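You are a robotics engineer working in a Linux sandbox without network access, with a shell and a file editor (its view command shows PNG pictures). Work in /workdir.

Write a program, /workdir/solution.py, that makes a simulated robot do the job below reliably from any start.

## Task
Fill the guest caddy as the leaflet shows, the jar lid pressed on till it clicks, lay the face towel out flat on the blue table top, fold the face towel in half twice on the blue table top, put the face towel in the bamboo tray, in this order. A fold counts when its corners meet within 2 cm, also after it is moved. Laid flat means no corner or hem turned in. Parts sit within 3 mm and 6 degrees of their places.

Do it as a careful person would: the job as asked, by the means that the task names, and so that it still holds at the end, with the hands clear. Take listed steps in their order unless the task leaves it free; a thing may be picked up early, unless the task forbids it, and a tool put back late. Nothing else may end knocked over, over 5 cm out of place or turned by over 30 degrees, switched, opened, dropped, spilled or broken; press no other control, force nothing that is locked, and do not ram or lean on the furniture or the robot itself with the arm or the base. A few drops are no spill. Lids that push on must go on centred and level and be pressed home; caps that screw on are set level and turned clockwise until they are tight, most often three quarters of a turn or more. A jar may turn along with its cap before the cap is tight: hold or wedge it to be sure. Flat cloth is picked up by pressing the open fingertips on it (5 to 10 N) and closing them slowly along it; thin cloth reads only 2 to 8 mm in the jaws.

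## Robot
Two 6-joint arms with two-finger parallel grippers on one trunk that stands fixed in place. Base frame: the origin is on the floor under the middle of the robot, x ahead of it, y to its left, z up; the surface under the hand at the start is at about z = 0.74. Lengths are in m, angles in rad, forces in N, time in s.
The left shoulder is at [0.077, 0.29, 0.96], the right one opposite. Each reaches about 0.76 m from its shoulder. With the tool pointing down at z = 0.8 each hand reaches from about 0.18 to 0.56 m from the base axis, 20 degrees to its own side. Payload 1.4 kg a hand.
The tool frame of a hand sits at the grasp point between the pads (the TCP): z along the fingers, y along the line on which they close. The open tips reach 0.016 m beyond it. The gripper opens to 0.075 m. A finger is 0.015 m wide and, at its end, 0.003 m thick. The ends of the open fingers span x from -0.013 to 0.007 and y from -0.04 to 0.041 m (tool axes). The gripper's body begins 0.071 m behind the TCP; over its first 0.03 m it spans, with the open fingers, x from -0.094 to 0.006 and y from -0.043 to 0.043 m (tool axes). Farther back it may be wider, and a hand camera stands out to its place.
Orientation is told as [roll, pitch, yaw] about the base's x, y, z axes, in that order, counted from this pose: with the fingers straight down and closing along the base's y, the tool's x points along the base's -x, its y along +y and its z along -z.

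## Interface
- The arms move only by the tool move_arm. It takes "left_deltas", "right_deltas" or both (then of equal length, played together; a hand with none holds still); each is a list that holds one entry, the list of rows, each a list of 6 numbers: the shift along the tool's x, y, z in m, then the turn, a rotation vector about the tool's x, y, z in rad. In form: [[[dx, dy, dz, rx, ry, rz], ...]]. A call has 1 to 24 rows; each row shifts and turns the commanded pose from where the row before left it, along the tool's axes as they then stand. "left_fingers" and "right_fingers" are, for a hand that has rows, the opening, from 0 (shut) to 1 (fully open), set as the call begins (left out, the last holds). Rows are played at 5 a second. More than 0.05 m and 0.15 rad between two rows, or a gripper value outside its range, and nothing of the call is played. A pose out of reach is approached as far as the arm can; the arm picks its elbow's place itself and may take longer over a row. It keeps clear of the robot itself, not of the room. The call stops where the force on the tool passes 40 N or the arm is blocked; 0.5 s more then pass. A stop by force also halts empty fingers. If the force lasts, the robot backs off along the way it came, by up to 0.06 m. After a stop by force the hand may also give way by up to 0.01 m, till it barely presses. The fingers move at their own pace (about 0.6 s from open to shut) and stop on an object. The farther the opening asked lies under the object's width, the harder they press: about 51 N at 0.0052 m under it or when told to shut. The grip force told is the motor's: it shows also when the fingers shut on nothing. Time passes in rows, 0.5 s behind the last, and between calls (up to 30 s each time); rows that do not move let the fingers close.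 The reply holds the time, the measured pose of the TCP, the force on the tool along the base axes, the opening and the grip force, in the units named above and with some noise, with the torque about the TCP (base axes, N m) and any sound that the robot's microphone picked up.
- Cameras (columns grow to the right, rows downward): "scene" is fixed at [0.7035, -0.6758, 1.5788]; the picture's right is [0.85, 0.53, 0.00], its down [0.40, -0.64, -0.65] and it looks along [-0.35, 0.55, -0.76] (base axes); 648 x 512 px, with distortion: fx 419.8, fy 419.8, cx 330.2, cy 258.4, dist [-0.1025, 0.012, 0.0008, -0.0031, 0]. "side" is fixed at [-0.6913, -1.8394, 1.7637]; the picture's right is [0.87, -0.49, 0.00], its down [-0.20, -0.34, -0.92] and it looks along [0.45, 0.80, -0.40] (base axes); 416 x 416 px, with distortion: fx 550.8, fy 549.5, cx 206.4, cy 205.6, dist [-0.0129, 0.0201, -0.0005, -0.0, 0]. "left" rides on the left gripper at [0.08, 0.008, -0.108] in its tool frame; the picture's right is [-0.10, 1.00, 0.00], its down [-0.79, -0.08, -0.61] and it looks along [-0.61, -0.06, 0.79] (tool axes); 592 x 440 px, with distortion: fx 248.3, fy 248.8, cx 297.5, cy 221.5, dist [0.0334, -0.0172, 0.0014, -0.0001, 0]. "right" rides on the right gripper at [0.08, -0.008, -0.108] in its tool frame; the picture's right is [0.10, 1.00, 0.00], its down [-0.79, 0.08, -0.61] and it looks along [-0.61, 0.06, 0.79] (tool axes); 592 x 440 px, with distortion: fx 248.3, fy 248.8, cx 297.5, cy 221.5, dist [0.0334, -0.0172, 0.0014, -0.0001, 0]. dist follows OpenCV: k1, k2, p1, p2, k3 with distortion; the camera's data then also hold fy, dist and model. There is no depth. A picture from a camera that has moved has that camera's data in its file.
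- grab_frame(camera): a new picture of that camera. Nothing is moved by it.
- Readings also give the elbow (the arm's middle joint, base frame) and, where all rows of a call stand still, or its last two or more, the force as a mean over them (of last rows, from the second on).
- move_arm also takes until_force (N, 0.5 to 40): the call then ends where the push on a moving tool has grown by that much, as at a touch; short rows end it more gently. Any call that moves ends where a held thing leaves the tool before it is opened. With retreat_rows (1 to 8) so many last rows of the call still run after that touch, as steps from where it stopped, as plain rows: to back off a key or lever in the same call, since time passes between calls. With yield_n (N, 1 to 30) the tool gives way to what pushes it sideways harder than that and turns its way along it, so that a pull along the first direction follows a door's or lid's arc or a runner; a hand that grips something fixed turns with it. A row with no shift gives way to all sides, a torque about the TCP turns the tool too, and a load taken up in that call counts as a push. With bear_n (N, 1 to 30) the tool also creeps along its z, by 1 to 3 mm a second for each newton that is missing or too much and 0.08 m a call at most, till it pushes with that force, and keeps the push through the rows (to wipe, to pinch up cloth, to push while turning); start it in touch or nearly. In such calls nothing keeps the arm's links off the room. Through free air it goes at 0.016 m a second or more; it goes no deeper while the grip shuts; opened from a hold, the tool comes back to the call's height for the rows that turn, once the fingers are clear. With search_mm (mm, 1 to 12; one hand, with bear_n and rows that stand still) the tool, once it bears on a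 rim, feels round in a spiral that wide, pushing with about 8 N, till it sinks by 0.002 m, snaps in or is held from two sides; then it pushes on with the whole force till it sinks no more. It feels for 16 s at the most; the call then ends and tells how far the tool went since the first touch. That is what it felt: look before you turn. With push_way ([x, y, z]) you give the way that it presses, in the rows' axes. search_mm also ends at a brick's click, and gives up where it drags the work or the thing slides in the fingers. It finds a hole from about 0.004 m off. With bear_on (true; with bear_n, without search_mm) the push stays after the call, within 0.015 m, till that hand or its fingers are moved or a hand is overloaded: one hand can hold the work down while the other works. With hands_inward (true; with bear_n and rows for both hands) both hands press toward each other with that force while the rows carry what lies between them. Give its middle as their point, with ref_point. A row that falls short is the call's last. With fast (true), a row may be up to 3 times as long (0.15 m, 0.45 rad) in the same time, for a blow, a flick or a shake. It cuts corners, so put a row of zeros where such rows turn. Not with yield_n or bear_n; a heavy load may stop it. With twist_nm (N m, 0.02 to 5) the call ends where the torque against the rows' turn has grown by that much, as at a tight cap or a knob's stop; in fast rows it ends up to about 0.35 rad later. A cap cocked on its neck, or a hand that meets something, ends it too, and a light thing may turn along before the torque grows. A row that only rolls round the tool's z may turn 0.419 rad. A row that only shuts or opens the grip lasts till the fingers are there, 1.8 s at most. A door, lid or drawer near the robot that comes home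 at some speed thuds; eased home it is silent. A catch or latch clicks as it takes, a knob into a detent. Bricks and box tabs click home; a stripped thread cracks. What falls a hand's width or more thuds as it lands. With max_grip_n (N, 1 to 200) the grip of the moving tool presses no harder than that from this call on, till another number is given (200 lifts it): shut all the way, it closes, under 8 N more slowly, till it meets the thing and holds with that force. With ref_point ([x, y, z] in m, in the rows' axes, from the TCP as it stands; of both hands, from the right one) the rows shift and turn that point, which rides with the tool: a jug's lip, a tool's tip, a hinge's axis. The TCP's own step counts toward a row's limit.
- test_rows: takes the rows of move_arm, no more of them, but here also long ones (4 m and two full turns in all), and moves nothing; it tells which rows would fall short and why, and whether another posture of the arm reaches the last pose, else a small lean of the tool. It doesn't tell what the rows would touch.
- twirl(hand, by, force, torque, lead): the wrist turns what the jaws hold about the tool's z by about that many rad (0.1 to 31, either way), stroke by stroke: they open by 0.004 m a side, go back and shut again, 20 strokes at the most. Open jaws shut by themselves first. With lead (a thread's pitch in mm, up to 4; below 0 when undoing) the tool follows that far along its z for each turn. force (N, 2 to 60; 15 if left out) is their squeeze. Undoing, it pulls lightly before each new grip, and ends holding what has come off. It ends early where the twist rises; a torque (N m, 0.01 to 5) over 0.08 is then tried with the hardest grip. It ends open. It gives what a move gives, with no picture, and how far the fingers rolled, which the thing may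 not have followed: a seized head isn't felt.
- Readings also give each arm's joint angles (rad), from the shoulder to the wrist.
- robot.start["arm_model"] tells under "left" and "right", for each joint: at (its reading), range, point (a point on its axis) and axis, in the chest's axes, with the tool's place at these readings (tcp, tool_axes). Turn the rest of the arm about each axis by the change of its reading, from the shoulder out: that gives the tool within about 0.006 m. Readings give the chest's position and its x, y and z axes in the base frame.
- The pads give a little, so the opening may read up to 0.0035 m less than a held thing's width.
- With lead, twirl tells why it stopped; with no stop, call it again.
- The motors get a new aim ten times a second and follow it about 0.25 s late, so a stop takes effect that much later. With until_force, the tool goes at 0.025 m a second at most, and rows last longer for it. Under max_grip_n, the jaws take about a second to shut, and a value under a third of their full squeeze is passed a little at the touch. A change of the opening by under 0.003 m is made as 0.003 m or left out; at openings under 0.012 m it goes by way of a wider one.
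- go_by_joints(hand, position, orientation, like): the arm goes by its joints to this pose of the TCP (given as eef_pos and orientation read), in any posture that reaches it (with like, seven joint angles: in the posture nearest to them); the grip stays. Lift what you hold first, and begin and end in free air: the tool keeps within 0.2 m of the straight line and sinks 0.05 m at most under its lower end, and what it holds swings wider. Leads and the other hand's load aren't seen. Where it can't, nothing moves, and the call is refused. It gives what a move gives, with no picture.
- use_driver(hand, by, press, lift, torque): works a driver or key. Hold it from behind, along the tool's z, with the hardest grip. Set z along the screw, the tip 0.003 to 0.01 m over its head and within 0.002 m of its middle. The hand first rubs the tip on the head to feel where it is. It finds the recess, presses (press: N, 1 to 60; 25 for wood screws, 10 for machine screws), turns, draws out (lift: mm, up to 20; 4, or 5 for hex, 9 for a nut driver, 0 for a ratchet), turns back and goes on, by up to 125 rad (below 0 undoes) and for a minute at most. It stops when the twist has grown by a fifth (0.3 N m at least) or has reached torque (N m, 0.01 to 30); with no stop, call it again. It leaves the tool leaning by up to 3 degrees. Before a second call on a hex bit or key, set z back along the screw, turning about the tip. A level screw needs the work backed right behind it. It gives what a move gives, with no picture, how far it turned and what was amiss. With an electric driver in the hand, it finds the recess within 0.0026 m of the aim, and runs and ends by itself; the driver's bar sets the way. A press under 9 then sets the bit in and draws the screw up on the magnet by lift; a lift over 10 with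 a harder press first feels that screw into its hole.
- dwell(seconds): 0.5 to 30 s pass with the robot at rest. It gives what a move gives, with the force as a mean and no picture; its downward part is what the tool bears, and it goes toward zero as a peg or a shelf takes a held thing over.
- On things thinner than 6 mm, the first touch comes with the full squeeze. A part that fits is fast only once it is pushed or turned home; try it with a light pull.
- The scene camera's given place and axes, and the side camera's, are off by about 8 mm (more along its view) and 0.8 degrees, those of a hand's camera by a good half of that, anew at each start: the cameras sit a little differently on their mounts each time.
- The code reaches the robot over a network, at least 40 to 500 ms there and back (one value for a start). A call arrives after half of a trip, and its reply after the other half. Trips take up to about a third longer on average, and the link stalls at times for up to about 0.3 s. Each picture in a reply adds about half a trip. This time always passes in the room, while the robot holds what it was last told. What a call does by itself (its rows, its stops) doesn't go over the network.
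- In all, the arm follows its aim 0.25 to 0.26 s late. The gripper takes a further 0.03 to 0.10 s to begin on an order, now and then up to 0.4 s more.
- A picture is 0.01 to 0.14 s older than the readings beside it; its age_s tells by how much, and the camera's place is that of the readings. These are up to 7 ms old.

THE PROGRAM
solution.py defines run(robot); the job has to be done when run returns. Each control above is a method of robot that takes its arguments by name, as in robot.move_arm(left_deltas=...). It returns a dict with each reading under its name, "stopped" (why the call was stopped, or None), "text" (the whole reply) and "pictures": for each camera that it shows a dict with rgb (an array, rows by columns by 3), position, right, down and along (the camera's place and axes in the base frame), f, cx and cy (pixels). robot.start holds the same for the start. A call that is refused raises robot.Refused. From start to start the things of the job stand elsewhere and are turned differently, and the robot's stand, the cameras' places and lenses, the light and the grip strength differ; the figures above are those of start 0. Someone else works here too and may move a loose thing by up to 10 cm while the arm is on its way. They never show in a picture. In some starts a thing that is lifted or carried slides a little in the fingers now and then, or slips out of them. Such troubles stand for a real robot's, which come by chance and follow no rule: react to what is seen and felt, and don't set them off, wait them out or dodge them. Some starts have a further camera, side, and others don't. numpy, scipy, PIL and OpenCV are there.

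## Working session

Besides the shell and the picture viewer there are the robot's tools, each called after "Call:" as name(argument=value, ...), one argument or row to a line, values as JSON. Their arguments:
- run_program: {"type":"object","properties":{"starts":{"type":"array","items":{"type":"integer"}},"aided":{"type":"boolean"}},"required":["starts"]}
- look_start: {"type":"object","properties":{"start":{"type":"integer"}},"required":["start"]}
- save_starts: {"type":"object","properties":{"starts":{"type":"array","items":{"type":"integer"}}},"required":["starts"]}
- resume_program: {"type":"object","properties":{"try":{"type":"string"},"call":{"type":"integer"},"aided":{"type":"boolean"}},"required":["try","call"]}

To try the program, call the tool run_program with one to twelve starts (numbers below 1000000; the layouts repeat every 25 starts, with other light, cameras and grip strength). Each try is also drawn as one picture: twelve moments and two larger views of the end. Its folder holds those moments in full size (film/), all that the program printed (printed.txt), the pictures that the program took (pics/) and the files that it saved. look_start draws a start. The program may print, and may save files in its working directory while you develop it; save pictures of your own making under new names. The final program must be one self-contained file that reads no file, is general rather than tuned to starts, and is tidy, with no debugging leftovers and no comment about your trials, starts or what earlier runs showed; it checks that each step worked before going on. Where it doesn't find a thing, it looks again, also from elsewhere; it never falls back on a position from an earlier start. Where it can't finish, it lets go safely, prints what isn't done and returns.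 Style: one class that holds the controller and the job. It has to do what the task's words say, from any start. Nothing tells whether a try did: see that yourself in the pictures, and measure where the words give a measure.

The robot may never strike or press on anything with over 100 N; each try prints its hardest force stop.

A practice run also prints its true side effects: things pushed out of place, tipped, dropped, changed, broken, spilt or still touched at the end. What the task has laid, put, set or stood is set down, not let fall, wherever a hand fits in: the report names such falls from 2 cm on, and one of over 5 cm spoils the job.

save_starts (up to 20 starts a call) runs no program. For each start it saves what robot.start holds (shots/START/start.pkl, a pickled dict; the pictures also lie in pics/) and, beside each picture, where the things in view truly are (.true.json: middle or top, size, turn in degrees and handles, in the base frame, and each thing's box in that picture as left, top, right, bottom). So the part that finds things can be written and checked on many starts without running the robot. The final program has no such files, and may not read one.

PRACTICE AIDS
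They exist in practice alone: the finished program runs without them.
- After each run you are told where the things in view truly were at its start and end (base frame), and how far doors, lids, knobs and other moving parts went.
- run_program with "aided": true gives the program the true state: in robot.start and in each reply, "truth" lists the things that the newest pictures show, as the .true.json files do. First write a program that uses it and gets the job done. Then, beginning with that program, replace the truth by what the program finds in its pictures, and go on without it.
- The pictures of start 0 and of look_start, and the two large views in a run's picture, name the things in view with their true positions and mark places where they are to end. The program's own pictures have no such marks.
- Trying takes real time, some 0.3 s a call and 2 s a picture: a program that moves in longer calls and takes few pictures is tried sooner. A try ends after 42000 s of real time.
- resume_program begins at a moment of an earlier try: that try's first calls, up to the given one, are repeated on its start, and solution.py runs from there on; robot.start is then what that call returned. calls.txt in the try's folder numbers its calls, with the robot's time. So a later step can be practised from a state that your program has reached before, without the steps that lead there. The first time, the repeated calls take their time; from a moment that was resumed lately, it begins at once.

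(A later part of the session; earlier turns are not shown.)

```bash
cd /workdir; cat src/37_body.py src/57_plan.py src/60_find.py
```

```text
# ---------------------------------------------------------------------------- keeping clear

TIP = np.array([0.001, 0.0, 0.016])   # middle of the fingers' ends, in the tool frame
PAD = np.array([-0.002, 0.0, 0.016])  # where the pads take a part, at their ends


def block(x, y, z, step=0.018):
    """Points all over a box, given by its ranges."""
    lines = [np.linspace(low, high, int((high - low) / step) + 2) for low, high in (x, y, z)]
    return np.array(list(product(*lines)))


HAND_BODY = np.vstack([
    block((-0.094, 0.007), (-0.046, 0.046), (-0.1, -0.06)),
    block((-0.076, -0.012), (-0.032, 0.032), (-0.22, -0.1), 0.03),
    block((-0.022, 0.022), (-0.03, 0.03), (-0.025, 0.0), 0.015) @ rot([0.0, 0.66, 0.0])
    + [0.08, 0.0, -0.108],
    block((0.0, 0.055), (-0.012, 0.012), (-0.145, -0.115))])
# Cuts through a finger: z, how far its front stands out along -x, and its thickness.
FINGER_CUTS = [(0.016, 0.006, 0.003), (0.008, 0.014, 0.0045), (-0.004, 0.026, 0.007),
               (-0.014, 0.037, 0.011), (-0.024, 0.048, 0.015), (-0.035, 0.062, 0.025),
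               (-0.045, 0.075, 0.035), (-0.06, 0.094, 0.035)]
FINGER = np.vstack([block((-front, 0.008), (0.0, thick), (z, z), 0.01)
                    for z, front, thick in FINGER_CUTS])


def hand_points(p, axes, opening):
    finger = FINGER + [0.0, opening / 2, 0.0]
    return np.vstack([HAND_BODY, finger, finger * [1, -1, 1]]) @ axes.T + p


def hand_mask(view, opening):
    """Where the view's own hand hides the room."""
    canvas, level = np.zeros_like(view.dark), FINGER[:, 2]
    pieces = [FINGER[(level <= low[0]) & (level >= high[0])] + [0.0, opening / 2, 0.0]
              for low, high in zip(FINGER_CUTS, FINGER_CUTS[1:])]
    draw_bodies(canvas, view, pieces + [piece * [1, -1, 1] for piece in pieces]
                + [block((-0.094, 0.007), (-0.075, 0.075), (-0.1, -0.06), 0.2)],
                view.tcp, view.tool)
    thick = cv2.morphologyEx(view.dark, cv2.MORPH_OPEN, np.ones((25, 25), np.uint8))
    thick[:len(thick) // 2] = 0
    return (cv2.dilate(canvas, np.ones((13, 13), np.uint8)) & view.dark
            | cv2.erode(canvas, np.ones((9, 9), np.uint8)) | thick)


def solid(p, axes, size, corner=0.0):
    """A box with rounded upright edges; p is the middle of its foot, size as for a shape."""
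    return Record(middle=p + axes[:, 2] * size[2] / 2, axes=axes, corner=corner,
                  half=np.array([size[0] - corner, size[1] - corner, size[2] / 2]))


def solid_of(name, thing):
    size = SHAPES[name].size
    return solid(thing.p, thing.axes, size, 0.0 if SHAPES[name].period else size[0])


def gaps(points, solids):
    """The least distance from the points to each of the solids; below zero inside it."""
    least = []
    for box in solids:
        out = np.abs((points - box.middle) @ box.axes) - box.half
        aside = norm(np.maximum(out[:, :2], 0)) + np.minimum(out[:, :2].max(1), 0) - box.corner
        out = np.column_stack([aside, out[:, 2]])
        least.append((norm(np.maximum(out, 0)) + np.minimum(out.max(1), 0)).min())
    return np.array(least or [np.inf])


def body_gap(arm, q, opening):
    """The gap between a hand and the robot's stand, its trunk and its own upper arm."""
    p, axes, joints, _ = forward(arm, q)
    upper = resampled(np.vstack([joints[0] - 0.05 * UP, joints[:3]]), 0.02, closed=False)[0]
    return min(cdist(HAND_BODY @ axes.T + p, upper).min() - 0.055,
               gaps(hand_points(p, axes, opening), [STAND, TRUNK]).min())


def arms_gap(arms, angles, opening):
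    """The gap between the two arms at these joint angles."""
    balls = []
    for hand in HANDS:
        p, axes, joints, _ = forward(arms[hand], angles[hand])
        links, points = resampled(joints[1:], 0.025, closed=False)[0], hand_points(p, axes, opening)
        balls.append((np.vstack([links, points]),
                      np.repeat([0.057, 0.01], [len(links), len(points)])))
    (left, left_radii), (right, right_radii) = balls
    return (cdist(left, right) - left_radii[:, None] - right_radii).min()


STAND = solid(np.array([0.0, 0.0, 0.77]), np.eye(3), (0.166, 0.465, 0.102))
TRUNK = solid(np.array([0.0, 0.0, 0.81]), np.eye(3), (0.065, 0.065, 0.8))


def leaflet_solid(ends, table):
    """The leaflet, which leans back from a lower edge of which this much was seen.  It may go on
    from either end, to its full width or as far as the map does not show bare table."""
    length, way = norm(ends[1] - ends[0]), unit(ends[1] - ends[0])
    more = np.arange(0.0, max(0.42 - length, 0.0) + 0.005, 0.005)[:, None]
    for i, outward in enumerate((-way, way)):
        x, y = ((ends[i] + more * outward - 0.02 * turned_left(way) - PLAN[0, 0]) / 0.001).T
        bare = map_coordinates(cv2.blur(table, (15, 15)), [x, y], order=0) > 0.6
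        ends[i] += more[np.argmax(bare) if bare.any() else -1] * outward
    axes = yawed(heading(way) - np.pi / 2) @ rot([0.0, 0.63, 0.0])
    return solid(at(ends.mean(0), TABLE) + 0.03 * axes[:, 0], axes,
                 (0.03, norm(ends[1] - ends[0]) / 2 + 0.005, 0.33))


def tip_at(xy, z, axes):
    """The pose that puts the fingers' ends at a place."""
    return at(xy, z) - axes @ TIP, axes


def raised(pose, height):
    return pose[0] + height * UP, pose[1]


def attitude(first, last, share):
    """Yaw and pitch of a hand part of the way from one spot to another."""
    return first.yaw + share * (last.yaw - first.yaw), first.pitch + share * (last.pitch - first.pitch)


def plan_cost(plan):
    return sum(option.cost for option in plan.values())

    # ------------------------------------------------------------------------ choosing poses

    def solids(self, *but):
        return [solid_of(name, thing) for name, thing in self.things.items()
                if name not in but and name not in self.held] + [self.leaflet] * bool(self.leaflet)

    def reaches(self, hand, *poses, opening=OPENING):
        """Whether the arm takes these poses with something to spare."""
        arm = self.true_arm(hand)
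        for p, axes in poses:
            if norm(p - 0.22 * axes[:, 2] - arm.points[1]) > 0.56:
                return False
            q, miss = reach(arm, p, axes, 0.08)
            if (miss > 5e-4 or body_gap(self.arms[hand], q, opening) < 0.0
                    or inverse(arm, p + 0.012 * unit(p - arm.points[1]), axes, q, 0.08)[1] > 5e-4):
                return False
        return True

    def room(self, hand, pose, opening, rise, solids):
        """The gap that a hand keeps on its way down to a pose; -1 where it cannot get there."""
        poses = [raised(pose, height) for height in {0.0, rise / 2, rise}]
        least = min(gaps(hand_points(*pose, opening), solids).min() for pose in poses)
        return least if least > 0 and self.reaches(hand, *poses, opening=opening) else -1.0

    def apart(self, poses, opening=OPENING):
        return arms_gap(self.arms, {hand: reach(self.true_arm(hand), *poses[hand])[0]
                                    for hand in HANDS}, opening)

    def bearing(self, hand, p):
        return heading(at(p, 0.0) - self.arms[hand].points[0])

    def lifted(self, hand, pose, level):
        """The pose raised to a level, and drawn in or out as far as the arm needs for that."""
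        p, axes = pose
        inward = unit(at(self.arms[hand].points[0] - p, 0.0))
        for pull in sorted(np.arange(-0.08, 0.2, 0.02), key=abs):
            high = at(p, max(p[2], level)) + pull * inward, axes
            if self.reaches(hand, high):
                return high
        return pose

    def leeway(self, paths, opening):
        """By how much moving hands keep farther from things than they should; below 0 if not."""
        routes = self.routes(paths, 0.02)
        arms = {hand: self.true_arm(hand) for hand in HANDS}
        angles, solids, table = {hand: self.angles(hand) for hand in HANDS}, self.solids(), []
        solids += [self.heap] if self.heap else []
        for stage in zip(*routes.values()):
            angles.update(zip(routes, stage))
            row = [[arms_gap(self.arms, angles, opening) + 0.01]]
            for hand in routes:
                p, axes, joints, _ = forward(arms[hand], angles[hand])
                points = [hand_points(p, axes, opening)] + [
                    (np.vstack(SHAPES[name].bodies) @ grip.axes.T + grip.p) @ axes.T + p
                    for name, grip in self.held.items() if grip.hand == hand]
                row += [[body_gap(self.arms[hand], angles[hand], opening) + 0.01],
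                        gaps(np.vstack(points), solids), gaps(joints[3:], solids) - 0.04]
            table.append(np.concatenate(row))
        wanted = np.minimum(0.02, np.minimum(table[0], table[-1]) - 0.004)
        return (np.array(table) - wanted).min()

    def travel(self, goals, opening=None):
        """Takes hands to their poses by the lowest way that is clear."""
        fingers = None if opening is None else dict.fromkeys(goals, opening)
        width = opening or max(self.reading[hand + "_opening"] for hand in goals)
        for _ in range(2):
            ways = []
            for level in (0.0, 0.86, 0.9, 0.95, 1.0):
                paths = {hand: [self.lifted(hand, pose, level) for pose in (self.pose(hand), goal)]
                         * (level > 0) + [goal] for hand, goal in goals.items()}
                ways.append((self.leeway(paths, width), paths))
                if ways[-1][0] >= 0:
                    break
            leeway, paths = max(ways, key=lambda way: way[0])
            if leeway < -0.012:
                raise Trouble("no clear way for the " + " and ".join(goals) + " hand")
            stop = self.move(paths, fingers=fingers)
            if not stop or all(norm(self.pose(hand)[0] - goals[hand][0]) < 0.012 for hand in goals):
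                return
            if "out of reach" not in stop:
                break
        raise Trouble(stop)

    def vantage(self, hand, points):
        """A pose from which the hand's camera shows most of the points, steeply and from near."""
        place, camera = self.cameras[hand]
        shoulder = self.arms[hand].points[0]
        facing, poses, costs = self.bearing(hand, points.mean(0)), [], []
        spots = np.array([at(shoulder + far * yawed(facing + swing)[:, 0], z) for far, swing, z in product(
            np.arange(0.2, 0.56, 0.04), (-0.6, -0.3, 0.0, 0.3, 0.6), (0.92, 0.96, 1.0, 1.04, 1.08))])
        for yaw, pitch in product(np.arange(-1.6, 1.61, 0.4), (-0.15, 0.0, 0.15, 0.3, 0.45)):
            axes = tool_axes(facing + yaw, pitch)
            eyes = spots + axes @ place
            rays = points - eyes[:, None]
            x, y, depth = np.moveaxis(rays @ axes @ camera.T, -1, 0)
            x, y = np.abs(x) / np.maximum(depth, 0.01), y / np.maximum(depth, 0.01)
            shown = (x < 1.1) & (np.abs(y) < 0.82) & ((y < -0.15) | (x > np.minimum(0.55 + 0.75 * y, 0.8)))
            cost = 3 * (1 - shown.mean(1)) + (norm(rays[..., :2]) / -rays[..., 2]).mean(1) \
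                + norm(rays).mean(1)
            poses += [(spot, axes) for spot in spots]
            costs += list(np.where(eyes[:, 0] > STAND.half[0] + 0.01, cost, np.inf))
        return next(poses[i] for i in np.argsort(costs)
                    if self.room(hand, poses[i], OPENING, 0.0, self.solids()) > 0.025)

    def rest_pose(self, hand):
        return np.array([0.29, SIDE[hand] * 0.42, 0.99]), tool_axes(SIDE[hand] * 0.3, 0.05)

    def park(self, *hands):
        """Takes empty hands out to their own sides."""
        goals = {hand: self.rest_pose(hand) for hand in hands
                 if norm(self.pose(hand)[0] - self.rest_pose(hand)[0]) > 0.03}
        if goals:
            self.travel(goals, OPENING)

    # ------------------------------------------------------------------------ finding things

    def survey(self, hands, shift=0.0):
        """Pictures from the hands' lookouts, or from beside them."""
        views = []
        for lookouts in zip(*(LOOKOUTS[hand] for hand in hands)):
            self.travel({hand: self.lifted(hand, (at([x + 0.4 * shift, y - SIDE[hand] * shift], 0.99),
                                                  tool_axes(yaw + 4 * shift, pitch)), 0.0)
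                         for hand, (x, y, yaw, pitch) in zip(hands, lookouts)}, OPENING)
            views += [self.look(hand) for hand in hands]
        for view in views:
            self.place_camera(view)
        return views

    def see_room(self, views):
        """Finds the table's front edge and the leaflet."""
        table, _ = plan_map(views, [colour_mask(view, ["table"]) for view in views], TABLE)
        white, _ = plan_map(views, [colour_mask(view, ["white"]) for view in views], TABLE)
        beyond, _ = plan_map(views, [view.light < -0.45 for view in views], TABLE)
        ahead = PLAN[..., 0] - self.things["caddy"].p[0]
        front = straight_edge(beyond * (ahead < -0.1), table)
        leaflet = straight_edge(table * (ahead > 0.0), white)
        if front is not None:
            self.table_front = front[:, 0].max()
        if leaflet is not None:
            self.leaflet = leaflet_solid(leaflet, table)

    def see_part(self, views, name, near=None):
        """Finds a part that stands on the table, anywhere or near a place; tells if it did."""
        def allowed(x, y):
            point = np.array([[x, y, TABLE + 0.01]])
            return (0.14 < x < self.things["caddy"].p[0] + 0.2 and -0.3 < y < 0.68
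                    and gaps(point, self.solids(*SHAPES)).min() > 0.0
                    and (near is None or norm(point[0, :2] - near[:2]) < 0.16))

        hidden, found = [self.covered(view, name) for view in views], []
        for view, mask in zip(views, hidden):
            thing = locate(view, name, blob_seeds(view, name, mask, allowed), mask)
            if thing and thing.score > 0.4 and all(norm(thing.p - f.p) > 0.01 for f in found):
                found.append(thing)
        for thing in found:
            seed = [*thing.p[:2], heading(thing.axes[:, 0])]
            again = [locate(view, name, [seed], mask) for view, mask in zip(views, hidden)]
            scores = [a.score if norm(a.p - thing.p) < 0.02 else 0.0 for a in again if a]
            thing.score = np.mean(sorted(scores)[-2:])
        best = max(found, key=lambda thing: thing.score, default=None)
        if best is None or best.score < 0.55:
            return False
        self.things[name] = best
        return True

    def fit_part(self, view, name):
        """Sharpens a standing part's place by its outline in a near view."""
        thing = self.things[name]
        turn = 0.1 if SHAPES[name].period else 1e-4
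        spread = np.diag([0.004, 0.004, turn, 0.004, 0.004, 0.0007]) ** 2
        fit = fit_thing(view, name, thing.p, thing.axes, spread, self.covered(view, name))
        if fit.share > 0.4:
            self.things[name] = Record(p=at(fit.p, thing.p[2]), axes=yawed(heading(fit.axes[:, 0])))
        return fit

    def find(self, names, hands=("left",)):
        """Looks for things from ever new places till all are found."""
        for shift in (0.0, 0.05, -0.05):
            views = self.survey(hands, shift)
            if "caddy" in self.things:
                if self.leaflet is None:
                    self.see_room(views)
                for name in names:
                    if name in SEATS and name not in self.things:
                        self.see_part(views, name)
            if all(name in self.things for name in names):
                return views
        raise Trouble("cannot find the " + ", ".join(n for n in names if n not in self.things))
```

```bash
cd /workdir; cat dev/xr.py dev/xw.py dev/x6.py dev/spy.py dev/harness.py
```

```text
def snap(J, tag=None):
    return rel(J, tag) if tag else tw(J)
_ta = tool_axes
def tool_axes(yaw=0.0, pitch=0.0, roll=0.0):
    return yawed(yaw) @ rot([roll, 0.0, 0.0]) @ rot([0.0, -pitch, 0.0]) @ DOWN
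def attitude(first, last, share):
    a, b = (np.array([s.yaw, s.pitch, getattr(s, 'roll', 0.0)]) for s in (first, last))
    return a + share * (b - a)
def ridge_spot(J, hand, a, b, inset, bias=0.0, turn=0.0, pitch=None):
    """a, b: corner records of an edge; the hand faces into the cloth"""
    along = unit(b.xy - a.xy); inward = unit(a.inward - (a.inward @ along) * along)
    tip = at((a.xy + b.xy) / 2 + inset * inward + bias * along, CLOTH); f = J.bearing(hand, tip)
    s = Record(tip=tip, yaw=f + wrap(heading(inward) + turn - f), pitch=pitch)
    s.ends = (Record(**vars(a)), Record(**vars(b))); s.inward = inward; s.along = along
    return s
def ridge_sight(J, spots, opening):
    J.travel({h: J.aloft(h, [at(s.tip[:2], CLOTH + 0.06)], [(s.yaw, s.pitch)])[0] for h, s in spots.items()}, opening)
    for h, s in spots.items():
        v = J.look(h); new = [near_corner(v, c) for c in s.ends]
        s.tip = s.tip + at(np.mean([n - c.xy for n, c in zip(new, s.ends)], 0), 0)
        for n, c in zip(new, s.ends): c.xy = n
def ridge_pinch(J, spots, opening, press, grip=50.0):
    poses = {h: tip_at(s.tip, CLOTH, tool_axes(s.yaw, s.pitch)) for h, s in spots.items()}
    J.move({h: [raised(p, 0.035)] for h, p in poses.items()}, step=0.02)
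    for h, p in poses.items(): J.settle(h, raised(p, 0.035))
    J.move({h: [p] for h, p in poses.items()}, step=0.008, press=press, rest=1)
    log('down', {h: im(J.tip(h) - s.tip) for h, s in spots.items()})
    J.grip(dict.fromkeys(spots, 0.0), max_grip_n=grip)
    snap(J, 'pinched')
    J.move({h: [raised(p, 0.015)] for h, p in poses.items()}, step=0.008)
def ridge_lay(J, spots, middle, turn, sign, length=0.135, drag=0.03, low=0.018, high=0.02, roll=0.7, back=0.02, rel_open=0.03, pitches=None):
    """lifts, turns, then lays with the hems trailing; the cloth's middle ends at middle"""
    m0 = np.mean([s.tip[:2] for s in spots.values()], 0); R = yawed(turn)[:2, :2]
    way = sign * R @ unit(-turned_left(spots['left'].tip[:2] - spots['right'].tip[:2]))
    end = {h: middle + 0.07 * way + R @ (s.tip[:2] - m0) for h, s in spots.items()}
    def over(h, far, z): return at(end[h] - far * way, TABLE + z)
    def rolled(k): return {h: Record(yaw=s.yaw + turn, pitch=pitches[h] if pitches else s.pitch, roll=-k * roll * np.sign(way @ yawed(s.yaw + turn)[:2, 1])) for h, s in spots.items()}
    top = length + high + 0.01
    J.carry({h: [at(s.tip, TABLE + z) for z in (0.06, top)] for h, s in spots.items()}, spots, spots, 0.015, rest=2)
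    snap(J, 'hang')
    lines = swung([spots[h].tip for h in HANDS], [over(h, length + drag, 0) for h in HANDS], np.linspace(0, 1, 6))
    J.carry({h: [at(p, TABLE + top) for p in line] for h, line in zip(HANDS, lines)}, spots, rolled(0), 0.015, rest=2)
    steps = [(length + drag - 0.01, length + 0.005), (length - 0.025, length - 0.035)]
    J.carry({h: [over(h, *x) for x in steps] for h in spots}, rolled(0), rolled(0.6), 0.012)
    snap(J, 'landing')
    J.carry({h: [over(h, *x) for x in [(0.05, 0.045), (0.02, low + 0.01), (0.0, low)]] for h in spots}, rolled(0.6), rolled(1), 0.012)
    snap(J, 'laid'); log({h: (J.pose(h)[1][:, 2].round(2).tolist()) for h in spots})
    J.grip(dict.fromkeys(spots, rel_open), rows=2)
    out = {h: at(unit(end[h] - end[OTHER[h]]), 0) for h in spots}
    J.carry({h: [over(h, -back, low + 0.02) + 0.01 * out[h], over(h, -2 * back, 0.08) + 0.03 * out[h]] for h in spots}, rolled(1), rolled(0.5), 0.012)
    snap(J, 'free')
def foldA(J, sq, middle, turn, sign, opening=0.042, press=6.0, inset=0.02, bias=0.0, **k):
    c = corners_of(sq)
    spots = {'left': ridge_spot(J, 'left', c[0], c[3], inset, -sign * bias, pitch=0.3), 'right': ridge_spot(J, 'right', c[1], c[2], inset, -sign * bias, np.pi, pitch=0.0)}
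    ridge_sight(J, spots, opening); ridge_pinch(J, spots, opening, press)
    ridge_lay(J, spots, np.array(middle), turn, sign, **k)
def foldB(J, q, turn, sign, opening=0.045, press=6.0, inset=0.017, bias=0.0, pitch=0.62, **k):
    if norm(q[0] - q[1]) > norm(q[1] - q[2]): q = np.roll(q, -1 if (q[0] - q[1])[0] > 0 else 1, 0)
    if q[0][1] < q[1][1]: q = np.roll(q, 2, 0)
    c = corners_of(q); log('strip', im(q))
    spots = {'left': ridge_spot(J, 'left', c[0], c[3], inset, -sign * bias, pitch=pitch), 'right': ridge_spot(J, 'right', c[1], c[2], inset, -sign * bias, pitch=pitch)}
    J.travel({h: J.aloft(h, [at(s.tip[:2], CLOTH + 0.06)], [(s.yaw, s.pitch)])[0] for h, s in spots.items()}, opening)
    ridge_pinch(J, spots, opening, press)
    ridge_lay(J, spots, q.mean(0), turn, sign, **k)
def flip2(J, opening=0.045, press=6.0, inset=0.03, across=0.065, height=0.09, roll0=0.0, roll=0.85, low=0.025, short=0.045, back=0.025, pitch=0.0, rel_open=0.035):
    t = tw(J); hem = t[:, :2]; far = hem[:, 0].mean() > J.robot.thing('face towel')['centre'][0]
    L, R = hem[hem[:, 1].argsort()[2:]].mean(0), hem[hem[:, 1].argsort()[:2]].mean(0)
    way = unit(R - L); inw = turned_left(way) * (-1 if far else 1)
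    a = L + across * inw; b = R + across * inw
    J.park('left')
    s = Record(tip=at(a + inset * way, CLOTH), yaw=heading(turned_left(way)), pitch=pitch, roll=roll0); spots = {'right': s}
    J.travel({'right': J.aloft('right', [at(s.tip[:2], CLOTH + 0.06)], [(s.yaw, s.pitch)])[0]}, opening)
    ridge_pinch(J, spots, opening, press)
    t = tw(J); R2 = t[t[:, 1].argsort()[:2], :2].mean(0); b = b + R2 - R
    put = Record(yaw=s.yaw, pitch=0.0, roll=roll); mid = Record(yaw=s.yaw, pitch=0.0, roll=roll / 2)
    line = arc(J.tip('right'), at(b - short * way, TABLE + low), height)
    J.carry({'right': line[1:7]}, spots, spots, 0.012); snap(J, 'up')
    J.carry({'right': line[7:14]}, spots, {'right': mid}, 0.012); snap(J, 'top')
    J.carry({'right': line[14:21]}, {'right': mid}, {'right': put}, 0.012); snap(J, 'over')
    J.carry({'right': line[21:]}, {'right': put}, {'right': put}, 0.012); snap(J, 'laid'); J.look('right')
    J.grip({'right': rel_open}, rows=2)
    J.carry({'right': [line[-1] + at(back * way, 0.015), line[-1] + at(2 * back * way, 0.06)]}, {'right': put}, {'right': mid}, 0.012)
    snap(J, 'free'); J.look('right')
def low_pose(xy, z, yaw, pitch, roll, opening):
    """pose with the inner edge of the lower finger's end at xy, z"""
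    axes = tool_axes(yaw, pitch, roll)
    return at(xy, z) - axes @ (TIP + [0, -np.sign(roll) * opening / 2, 0]), axes
def scoop(J, hand, edge, way, stages, press=5.0, pitch=0.0, grip=50.0, looks=False):
    """stages: opening, roll, place of the low tip (from the edge), its height"""
    yaw = wrap(heading(turned_left(way)) - J.bearing(hand, edge), np.pi) + J.bearing(hand, edge)
    sg = np.sign(way @ yawed(yaw)[:2, 1])
    def P(o, r, far, z=0.0): return low_pose(edge + far * way, TABLE + z, yaw, pitch, sg * r, max(o, 0.004))
    first = stages[0][:3]
    J.travel({hand: P(*first, 0.05)}, first[0])
    J.look(hand)
    J.go(hand, P(*first, 0.015), step=0.02); J.settle(hand, P(*first, 0.015))
    J.go(hand, P(*first), step=0.008, press=press, rest=1)
    def tell(tag):
        p, ax = J.pose(hand); w = J.reading[hand + '_opening']; t = p + ax @ (TIP + [0, -sg * w / 2, 0])
        log(tag, 'low tip', im([(t[:2] - edge) @ way, t[2] - TABLE]), 'jaws', mm(w), 'F', J.force(hand).round(0).tolist())
        if looks: J.look(hand)
    tell('down')
    for st in stages[1:]:
        if len(st) > 4:
            J.go(hand, P(*st[:4]), step=st[4], opening=st[0], max_grip_n=grip)
        else:
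            q = reach(J.true_arm(hand), *P(*st))[0]
            aim = q + J.give(hand, q, -press * UP)
            J.play({hand: [J.aims[hand] + s * (aim - J.aims[hand]) for s in (0.2, 0.4, 0.6, 0.8, 1.0)]}, {hand: st[0]}, max_grip_n=grip)
        tell('stage')
    return yaw, sg
def lab(J, hand, end, across=0.055, **k):
    t = tw(J)[:, :2]; L, R = t[t[:, 1].argsort()[2:]], t[t[:, 1].argsort()[:2]]
    way = unit(R.mean(0) - L.mean(0)) * (1 if end == 'L' else -1); mine = L if end == 'L' else R
    inw = turned_left(way); inw = inw * np.sign(inw @ (np.array(J.robot.thing('face towel')['centre'][:2]) - t.mean(0)))
    edge = mine[np.argmin(mine @ way)] + across * inw
    yaw, sg = scoop(J, hand, edge, way, **k); snap(J, 'pinched')
    p, ax = J.pose(hand)
    J.go(hand, (p + at(0.02 * way, 0.06), ax), step=0.01); J.look(hand); J.grip({hand: 0.0}, rows=12); t = snap(J); t = t[np.argsort(-t[:, 2])[:2]]; log('HELD', mm(J.reading[hand + '_opening']), 'corners along fingers', im((J.tip(hand) - t) @ ax[:, 2]), 'up', im(t[:, 2] - J.tip(hand)[2]))
    J.go(hand, (p + at(-0.012 * way, 0.003), ax), step=0.01)
    J.grip({hand: 0.03}, rows=2); J.go(hand, (p + at(-0.04 * way, 0.01), ax), (p + at(-0.04 * way, 0.06), ax), step=0.01); snap(J, 'free')
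def flip3(J, across=0.06, height=0.095, roll=0.55, low=0.016, short=0.012, pitch=0.45, rel_open=0.024, out=((0.014, 0.008), (0.035, 0.05)), **k):
    hand = 'right'
    t = tw(J)[:, :2]; L, R = t[t[:, 1].argsort()[2:]], t[t[:, 1].argsort()[:2]]
    way = unit(R.mean(0) - L.mean(0))
    inw = turned_left(way); inw = inw * np.sign(inw @ (np.array(J.robot.thing('face towel')['centre'][:2]) - t.mean(0)))
    edge = L[np.argmin(L @ way)] + across * inw
    J.park('left')
    yaw, sg = scoop(J, hand, edge, way, pitch=pitch, **k); t = snap(J, 'pinched')[:, :2]
    L, R = t[t[:, 1].argsort()[2:]], t[t[:, 1].argsort()[:2]]
    goal = R.mean(0) + ((J.tip(hand)[:2] - L.mean(0)) @ inw) * inw - short * way
    line = arc(J.tip(hand), at(goal, TABLE + low), height); r0 = sg * k['stages'][-1][1]
    rolls = r0 + (roll - r0) * np.linspace(0, 1, 25)
    poses = [tip_at(p, p[2], tool_axes(yaw, pitch, r)) for p, r in zip(line, rolls)]
    for a, b, tag in ((1, 7, 'up'), (7, 14, 'top'), (14, 21, 'over'), (21, 25, 'laid')):
        J.go(hand, *poses[a:b], step=0.02); snap(J, tag)
    J.look(hand)
    J.grip({hand: rel_open}, rows=2); snap(J, 'landing'); p, ax = poses[-1]
    J.go(hand, *[(p + at(f * way, z), ax) for f, z in out], step=0.01); snap(J, 'free'); J.look(hand)
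    return way, inw, yaw
def transfer(J, way, inw, across=0.05, pitch=0.0, roll=0.6, **k):
    hand = 'right'; t = tw(J)[:, :2]
    edge = t.mean(0) + ((t - t.mean(0)) @ way).max() * way + across * inw
    yaw, sg = scoop(J, hand, edge, -way, pitch=pitch, **k); snap(J, 'pinched')
    p, ax = J.pose(hand); tip = J.tip(hand)
    tray = J.things['tray'].p; end = at(tray[:2] + [-0.068, 0.075 - across], TABLE + 0.025); fw = np.array([1.0, 0, 0])
    def P(tip, y, r): return tip_at(tip, tip[2], tool_axes(y, pitch, r))
    J.go(hand, P(tip + at(-0.02 * way, 0.06), yaw, 0.4), P(tip + at(-0.07 * way, 0.14), yaw, 0.3), P(tip + at(-0.1 * way, 0.19), yaw, 0.2), step=0.015); snap(J, 'hang'); J.look(hand)
    end = at(tray[:2] + [-0.068, -(0.075 - across) * np.sign(inw @ turned_left(way)) * -1], TABLE + 0.025); y2 = -np.pi / 2
    J.go(hand, P(at(end + 0.15 * fw, TABLE + 0.19), y2, 0.3), step=0.02, rest=2); snap(J, 'over')
    J.go(hand, *[P(at(end + f * fw, TABLE + z), y2, r) for f, z, r in ((.15, .16, .3), (.115, .115, .4), (.05, .06, .55), (.02, .035, roll), (0, .027, roll))], step=0.012); snap(J, 'laid'); J.look(hand)
    J.grip({hand: 0.03}, rows=2); p, ax = J.pose(hand)
    J.go(hand, (p - 0.02 * fw + 0.015 * UP, ax), (p - 0.035 * fw + 0.06 * UP, ax), step=0.01); snap(J, 'free'); J.look(hand)
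def strip_truth(J):
    t = tw(J)[:, :2]; c = np.array(J.robot.thing('face towel')['centre'][:2])
    j = 1 + norm(t[1:] - t[0]).argmin(); a = (t[0] + t[j]) / 2; b = (t.sum(0) - 2 * a) / 2
    n = turned_left(unit(b - a)); n = n * np.sign(n @ (c - a))
    q = np.array([a, b, b + 0.14 * n, a + 0.14 * n]); q = q[np.argsort([heading(p - q.mean(0)) for p in q])]
    return np.roll(q, -np.argmin((q - q.mean(0)) @ [1.0, -1.0]), 0)
def twist(J, hand, c0, c1, angle, press=4.0, opening=0.07, yaw0=None):
    yaw0 = J.bearing(hand, c0) - angle / 2 if yaw0 is None else yaw0
    def P(s, z=0.008): return tip_at(c0 + s * (c1 - c0), TABLE + z, tool_axes(yaw0 + s * angle))
    J.park(OTHER[hand]); J.travel({hand: P(0, 0.05)}, opening)
    J.go(hand, P(0), step=0.01, press=press, rest=1)
    qs = J.route(hand, [P(s) for s in np.linspace(0, 1, 21)[1:]], [1] * 20)[1:]
    J.play({hand: [q + J.give(hand, q, -press * UP) for q in qs]}); snap(J, 'laid'); log(J.force(hand), heading(J.pose(hand)[1][:, 1]) - np.pi / 2 - yaw0)
    J.go(hand, P(1, 0.06), step=0.012); snap(J, 'free')
def layers(J, tag, way):
    """corner offsets along way (longer = more) and across, from the mean"""
    c = tw(J); d = c[:, :2] - c[:, :2].mean(0)
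    log(tag, 'LAYERS along', im(d @ way), 'across', im(d @ turned_left(way)), 'z', im(c[:, 2] - TABLE), 'wide', im(norm(d[:, None] - d).max()))
def transferA(J, crease, way, stages, press=5.0, roll=0.6, low=0.025, length=0.13, drag=0.02, margin=0.035, side=0.0, rel_open=0.03):
    hand = 'right'; J.park('left')
    yaw, sg = scoop(J, hand, crease, way, stages, press=press); snap(J, 'pinched'); layers(J, 'gripped', way); J.look(hand)
    tip = J.tip(hand); r0 = stages[-1][1]
    def P(xy, z, y, r): return tip_at(xy, TABLE + z, tool_axes(y, 0.0, sg * r))
    J.go(hand, P(tip[:2] + 0.015 * way, 0.06, yaw, r0), P(tip[:2] + 0.06 * way, 0.13, yaw, 0.4), P(tip[:2] + 0.08 * way, 0.19, yaw, 0.3), step=0.015); snap(J, 'hang')
    fw = yawed(side)[:2, 0]; y2 = yaw + wrap(side - heading(way)); end = J.things['tray'].p[:2] - (0.1 - margin) * fw
    J.go(hand, P(end + (length + drag) * fw, 0.19, y2, 0.3), step=0.02, rest=2); snap(J, 'over')
    J.go(hand, *[P(end + f * fw, z + .005, y2, r) for f, z, r in ((length + drag - .01, length + .005, .3), (length - .025, length - .035, .4), (.05, .045, roll), (.02, low + .01, roll), (0, low, roll))], step=0.012); snap(J, 'laid'); layers(J, 'held', fw)
    J.grip({hand: rel_open}, rows=2); p, ax = J.pose(hand)
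    J.go(hand, (p + at(-0.015 * fw, 0.02), ax), (p + at(-0.03 * fw, 0.06), ax), step=0.01); snap(J, 'free'); layers(J, 'TRAY', fw)
def foldC(J, q, crease, sign, open1=0.045, open2=0.06, press=6.0, press2=3.0, inset1=0.012, inset2=0.025, bias=0.0, pitch=0.62, lift=0.05, inward=0.0, z2=0.008, stop=False, **k):
    if norm(q[0] - q[1]) > norm(q[1] - q[2]): q = np.roll(q, -1 if (q[0] - q[1])[0] > 0 else 1, 0)
    if q[0][1] < q[1][1]: q = np.roll(q, 2, 0)
    c = corners_of(q); log('strip', im(q)); hem = OTHER[crease]; ins = {crease: inset1, hem: inset2}
    spots = {'left': ridge_spot(J, 'left', c[0], c[3], ins['left'], -sign * bias, pitch=pitch), 'right': ridge_spot(J, 'right', c[1], c[2], ins['right'], -sign * bias, pitch=pitch)}
    J.travel({h: J.aloft(h, [at(s.tip[:2], CLOTH + 0.06)], [(s.yaw, s.pitch)])[0] for h, s in spots.items()}, open1)
    J.grip({hem: open2}, rows=1)
    s = spots[crease]; ridge_pinch(J, {crease: s}, open1, press)
    J.go(crease, tip_at(s.tip[:2] + inward * s.inward, CLOTH + lift, tool_axes(s.yaw, s.pitch)), step=0.008); snap(J, 'up'); J.look(hem); J.look(crease)
    s = spots[hem]; pose = tip_at(s.tip, TABLE + z2, tool_axes(s.yaw, s.pitch))
    J.go(hem, raised(pose, 0.04), step=0.02); J.settle(hem, raised(pose, 0.04)); J.go(hem, pose, step=0.008, press=press2, rest=1); J.look(hem)
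    J.grip({hem: 0.0}, max_grip_n=50.0); snap(J, 'pinched'); J.look(hem)
    J.go(hem, raised(pose, lift), step=0.008); J.look(hem)
    if not stop: ridge_lay(J, spots, q.mean(0), 0.0, sign, **k)
def foldD(J, q, sign, stages=((.075, .035), (.075, 0.0)), press=6.0, inset=0.02, bias=0.0, pitch=0.62, hem='left', stop=False, **k):
    if norm(q[0] - q[1]) > norm(q[1] - q[2]): q = np.roll(q, -1 if (q[0] - q[1])[0] > 0 else 1, 0)
    if q[0][1] < q[1][1]: q = np.roll(q, 2, 0)
    c = corners_of(q); log('strip', im(q))
    spots = {'left': ridge_spot(J, 'left', c[0], c[3], inset, -sign * bias, pitch=pitch), 'right': ridge_spot(J, 'right', c[1], c[2], inset, -sign * bias, pitch=pitch)}
    J.travel({h: J.aloft(h, [at(s.tip[:2], CLOTH + 0.06)], [(s.yaw, s.pitch)])[0] for h, s in spots.items()}, stages[0][0])
    poses = {h: tip_at(s.tip, CLOTH, tool_axes(s.yaw, s.pitch)) for h, s in spots.items()}
    J.move({h: [raised(p, 0.03)] for h, p in poses.items()}, step=0.02)
    for h, p in poses.items(): J.settle(h, raised(p, 0.03))
    for i, (o1, o2, *z) in enumerate(stages):
        if i:
            J.move({h: [raised(p, 0.016)] for h, p in poses.items()}, step=0.008); J.grip(dict.fromkeys(spots, o1), rows=2); J.look(hem)
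        if z: J.move({h: [raised(p, z[0])] for h, p in poses.items()}, step=0.008)
        else: J.move({h: [p] for h, p in poses.items()}, step=0.008, press=press, rest=1)
        J.grip(dict.fromkeys(spots, o2), max_grip_n=50.0); snap(J, 'pinched'); J.look(hem)
    J.move({h: [raised(p, 0.04)] for h, p in poses.items()}, step=0.008); J.look(hem)
    if not stop: ridge_lay(J, spots, q.mean(0), 0.0, sign, **k)
def zig(J, q, grips, opening=0.048, roll=0.25, press=7.0, L=0.285, drag=0.04, over=0.165, radius=0.135, low=0.02, put_roll=0.5, F=None, hang_pitch=None, short=0.0, rel_open=0.024):
    """near end of a strip along x; grips: hand -> (offset to the left of the end's middle, pitch)"""
    if norm(q[0] - q[1]) > norm(q[1] - q[2]): q = np.roll(q, -1 if (q[0] - q[1])[0] > 0 else 1, 0)
    if q[0][1] < q[1][1]: q = np.roll(q, 2, 0)
    way = unit(q[3] - q[0]); left = turned_left(way); t = tw(J)[:, :2]; held = np.argsort(t @ way)[:2]; free = np.argsort(t @ way)[2:]
    mid = (q[0] + q[1]) / 2; mid = mid + ((t[held] - mid) @ way).min() * way
    yaw = {h: heading(way) - SIDE[h] * np.pi / 2 for h in grips}; sg = {h: np.sign(way @ yawed(yaw[h])[:2, 1]) for h in grips}
    def P(h, o, far, z): return low_pose(mid + grips[h][0] * left + far * way, TABLE + z, yaw[h], grips[h][1], sg[h] * roll, max(o, 0.004))
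    J.park(*[h for h in HANDS if h not in grips])
    J.travel({h: P(h, opening, -0.007, 0.05) for h in grips}, opening)
    J.move({h: [P(h, opening, -0.007, 0.015)] for h in grips}, step=0.02)
    for h in grips: J.settle(h, P(h, opening, -0.007, 0.015))
    J.move({h: [P(h, opening, -0.007, 0.0)] for h in grips}, step=0.008, press=press, rest=1)
    aims = {}
    for h in grips:
        qq = reach(J.true_arm(h), *P(h, 0.0, opening / 2, 0.008))[0]; aim = qq + J.give(h, qq, -press * UP)
        aims[h] = [J.aims[h] + s * (aim - J.aims[h]) for s in (0.2, 0.4, 0.6, 0.8, 1.0)]
    J.play(aims, dict.fromkeys(grips, 0.0), max_grip_n=50.0); snap(J, 'pinched')
    for h in grips: J.look(h)
    F = mid if F is None else np.array(F)
    def line(base, pts): return {h: [at(base + grips[h][0] * left + f * way, TABLE + z) for f, z in pts] for h in grips}
    def att(r, p=None): return {h: Record(yaw=yaw[h], pitch=grips[h][1] if p is None else p, roll=sg[h] * r) for h in grips}
    J.carry(line(mid, [(0.03, 0.06), (0.1, 0.2), (0.13, L + 0.03)]), att(roll), att(0.0), 0.02, rest=2); snap(J, 'hang')
    J.carry(line(F, [(-drag, L + 0.03)]), att(0.0), att(0.0), 0.02, rest=3)
    J.carry(line(F, [(-drag, L - 0.005), (0.025, L - 0.04), (over, L - over + 0.005)]), att(0.0), att(-0.1), 0.012); snap(J, 'top')
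    t = tw(J)[:, :2]; shift = ((t[free].mean(0) - F) @ way) * way; F = F + shift; log('shift', im(shift))
    pts = [(0.143 - radius * np.cos(a), 0.012 + radius * 0.9 * np.sin(a)) for a in np.linspace(1.45, 0.3, 8)]
    J.carry(line(F, pts[:4]), att(-0.1), att(put_roll / 2), 0.012); snap(J, 'over')
    J.carry(line(F, pts[4:]), att(put_roll / 2), att(put_roll), 0.012); snap(J, 'landing')
    for h in grips: J.look(h)
    t = tw(J)[:, :2]; d = t[free].mean(0) - t[held].mean(0) + short * way; log('correct', im(d @ way), im(d @ left))
    tips = {h: at(J.tip(h)[:2] + d, TABLE + low) for h in grips}
    J.carry({h: [tips[h]] for h in grips}, att(put_roll), att(put_roll), 0.008); snap(J, 'laid'); layers(J, 'held', -way)
    J.grip(dict.fromkeys(grips, rel_open), rows=2)
    J.carry({h: [tips[h] + at(-0.016 * way, 0.006), tips[h] + at(-0.035 * way, 0.05)] for h in grips}, att(put_roll), att(put_roll), 0.01); snap(J, 'free')

def tw(J, tag=None, cams=('scene',)):
    for c in cams: J.robot.grab_frame(camera=c)
    t = J.robot.thing('face towel')
    if t is None: return log(tag, 'no truth')
    c = np.array(t['own_corners'])
    if tag: log(tag, 'open', t['lies_open'], 'top', t['top_z'], (c * 1000).round().astype(int).tolist(), 'sides', mm(norm(c - np.roll(c, -1, 0))), 'jaws', jaws(J))
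    return c
def jaws(J): return mm([J.reading[h + '_opening'] for h in HANDS])
def seen(J, tag, points=None):
    cl = J.see_towel(points); q = quadrangle(cl); tw(J, tag); fl = flat_corners(cl)
    log('   seen', fl is not None, round(cl.seen.mean(), 2), 'area', round(cl.area, 4), q and (mm(q.corners), 'sides', mm(q.sides), 'missing', mm(q.missing), 'misfit', mm(q.misfit)))
    return cl, fl
_nc = near_corner
def near_corner(v, c):
    r = _nc(v, c); log('near', v.hand, im(r), im(r - c.xy)); return r
spy('pinch', lambda J, r, spots, *a, **k: (lambda c: f'jaws {jaws(J)} ' + str({h: (int(norm(c - J.tip(h)).argmin()), mm(norm(c - J.tip(h)).min())) for h in spots}))(tw(J)))
def im(v): return (np.asarray(v) * 1000).round().astype(int).tolist()
def rel(J, tag):
    c = tw(J); d = norm(c[:, None, :2] - c[:, :2])
    log(tag, im(c), 'open', J.robot.thing('face towel')['lies_open'], 'near', im(np.sort(d, 1)[:, 1]), 'wide', im(d.max()), jaws(J), [im(J.tip(h)) for h in HANDS if J.tip(h)[2] < .795])
    return c
def square_of(c):
    c = c[np.argsort([heading(p - c.mean(0)) for p in c]), :2]; return np.roll(c, -np.argmin(c @ [1.0, -1.0]), 0)
_ls = GuestCaddyJob.let_slip
def let_slip(J, spots, *a):
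    rel(J, 'held'); _ls(J, spots, *a); rel(J, 'free')
GuestCaddyJob.let_slip = let_slip
_do = GuestCaddyJob.draw_out
def draw_out(J, *a):
    rel(J, 'hang'); _do(J, *a)
GuestCaddyJob.draw_out = draw_out
def flatten(J, sq, points):
    for i in range(5):
        cl, fl = seen(J, 'LOOK', points); points = sq
        if fl is not None: return fl
        plan = J.best_lay(cl, sq)
        if plan is None: raise Trouble('no plan')
        log('LAY', {h: (mm(o.take.tip[:2]), round(o.take.yaw, 2), o.take.pitch, round(o.put.yaw, 2), o.put.pitch) for h, o in plan.items()})
        try: J.lay(plan, sq)
        except Trouble as e: log('TROUBLE', e); J.withdraw(HANDS)
    raise Trouble('not flat')
def folds(J, fl):
    J.fold_away(fl)
    cl, _ = seen(J, 'HALF', np.array([fl[2], fl[3], (fl[0] + fl[3]) / 2, (fl[1] + fl[2]) / 2])); q = quadrangle(cl).corners
    J.fold_across(q)
    cl, _ = seen(J, 'QUARTER', np.array([q[1], q[2], (q[0] + q[1]) / 2, (q[3] + q[2]) / 2])); q = quadrangle(cl).corners
    J.move_to_tray(q)
    J.park(*HANDS); rel(J, 'END')
def main(robot):
    J = GuestCaddyJob(robot)
    J.find(['caddy', 'tray'], HANDS)
    for n in SEATS:
        t = true_of(J, n)
        if t: J.things[n] = Record(p=t[0], axes=yawed(t[1]))
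    sq = J.towel_place(); log('square', mm(sq))
    folds(J, flatten(J, sq, sq + [0.04, 0]))
run = tapped(main)

TRUE_NAME = dict(dish='soap dish', soap='guest soap', jar='balm jar', lid='jar lid', bottle='lotion bottle', mug='tooth mug', caddy='guest caddy', tray='bamboo tray')
def mm(v): return np.round(np.asarray(v) * 1000, 1).tolist()
def true_of(J, name):
    t = next((t for t in J.robot.truth or [] if t['name'] == TRUE_NAME[name] and 'centre' in t), None)
    return t and (np.array([*t['centre'][:2], t['foot_top_z'][0]]), np.radians(t['yaw'] + 90), t['tilt'])
def versus(J, name):
    t, th = true_of(J, name), J.things.get(name)
    if not t or not th: return f'{name} none'
    per = SHAPES[name].period
    return f"{name} {mm(th.p - t[0])}" + (' %.1fdeg' % np.degrees(wrap(heading(th.axes[:, 0]) - t[1], min(per, np.pi))) if per else '')
def in_seat(J, name):
    t, c = true_of(J, name), true_of(J, 'caddy')
    if not t or not c: return 'no truth'
    return f"true rel seat {mm((t[0] - c[0]) @ yawed(c[1]) - [0, SEATS[name][0], SEATS[name][1]])} yaw {np.degrees(wrap(t[1] - c[1], np.pi)):.0f} tilt {t[2]}"
def spy(name, say):
    if not hasattr(GuestCaddyJob, name): return
    f = getattr(GuestCaddyJob, name)
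    def g(self, *a, **k):
        try: r = f(self, *a, **k)
        except Trouble as e:
            if not getattr(e, 'told', 0): log('TROUBLE in', name, e); e.told = 1
            raise
        try: s = say(self, r, *a, **k)
        except Exception as e: s = 'spy error %r' % e
        if s is not None: log(name, s)
        return r
    setattr(GuestCaddyJob, name, g)
def short(r): return r and {k: np.round(v, 3).tolist() for k, v in vars(r).items() if isinstance(v, (float, int, np.floating))}
spy('find', lambda J, r, names, *a, **k: [versus(J, n) for n in J.things] + [J.table_front, [v.landmarks for v in r]])
spy('see_part', lambda J, r, views, n, *a: f'{n} ' + ('%.2f' % J.things[n].score if r else 'NOT FOUND'))
spy('fit_part', lambda J, r, v, n: f'{versus(J, n)} share {r.share:.2f} n {r.count} {v.landmarks}')
spy('plan_hold', lambda J, r, n, *a, **k: f'{n} {short(r)}')
spy('see_held', lambda J, r, v, n: f'{n} twist {mm(r.twist[:3] @ v.tool)} {mm(r.twist[3:] @ v.tool)} share {r.share:.2f} n {r.count} {v.landmarks} est rel seat {mm((r.p - J.seat(n).p) @ J.seat(n).axes)} {in_seat(J, n)}')
spy('settle', lambda J, r, h, pose, *a, **k: f'err {mm(J.pose(h)[0] - pose[0])} ' + ''.join(in_seat(J, n) for n in J.held))
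spy('grip', lambda J, r, o, *a, **k: [(J.reading[h + '_opening'], J.reading[h + '_finger_force']) for h in o])
spy('go', lambda J, r, h, *p, **k: f"press {k['press']} err {mm(J.pose(h)[0] - p[-1][0])} F {J.force(h)} " + ''.join(in_seat(J, n) for n in J.held) if k.get('press') else None)
spy('play', lambda J, r, aims, *a, **k: 'SEARCH ' + ''.join(in_seat(J, n) for n in J.held) if 'search_mm' in k else None)
spy('travel', lambda J, r, *a, **k: None)
spy('pick', lambda J, r, n, *a, **k: None)
spy('insert', lambda J, r, n, *a, **k: f'DONE {n} {in_seat(J, n)} {versus(J, "caddy")}')
STATES = {}
_look = GuestCaddyJob.look
def look(self, hand):
    STATES[_T[1] + 1] = pickle.dumps({k: v for k, v in vars(self).items() if k not in ('robot', 'arms') and k != 'reading'} | {'reading': {k: v for k, v in self.reading.items() if k not in ('pictures', 'text')}})
    pickle.dump(STATES, open('states.pkl', 'wb'))
    return _look(self, hand)
GuestCaddyJob.look = look


# ============================================================================ DEV HARNESS
import pickle, time, traceback, inspect
np.set_printoptions(precision=3, suppress=True, linewidth=200)
_LOG = open('log.txt', 'w')
_T = [0.0, 0]; EXTRA = {}
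def log(*a):
    print('[%d %.0f]' % (_T[1], _T[0]), *a, file=_LOG, flush=True)
class Tap:
    def __init__(s, robot):
        s.r = robot; s.start = robot.start; s.Refused = robot.Refused; s.calls = []; s.truth = robot.start.get('truth')
    def __getattr__(s, name):
        f = getattr(s.r, name)
        def call(**kw):
            t0 = time.process_time()
            r = f(**kw)
            _T[1] += 1; _T[0] = r.get('time_s', _T[0])
            if r.get('truth'): s.truth = r['truth']
            rr = dict(r)
            if r.get('pictures'):
                rr['pictures'] = {c: {**p, 'rgb': cv2.imencode('.png', np.ascontiguousarray(p['rgb']))[1]} for c, p in r['pictures'].items()}
            s.calls.append((name, kw, rr))
            if r.get('stopped'): log('STOP', r['stopped'])
            for line in r['text'].split('\n'):
                if 'heard' in line or 'first touch' in line or 'out of reach' in line: log('TEXT', line[:300])
            return r
        return call
    def thing(s, name):
        return next((t for t in s.truth or [] if t['name'] == name), None)
def tapped(main):
    def run(robot):
        tap = Tap(robot)
        try:
            main(tap)
        except Exception:
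            log(traceback.format_exc()); print(traceback.format_exc()[-600:])
        pickle.dump(dict(start=robot.start, calls=tap.calls, **EXTRA), open('log.pkl', 'wb'))
    return run
```

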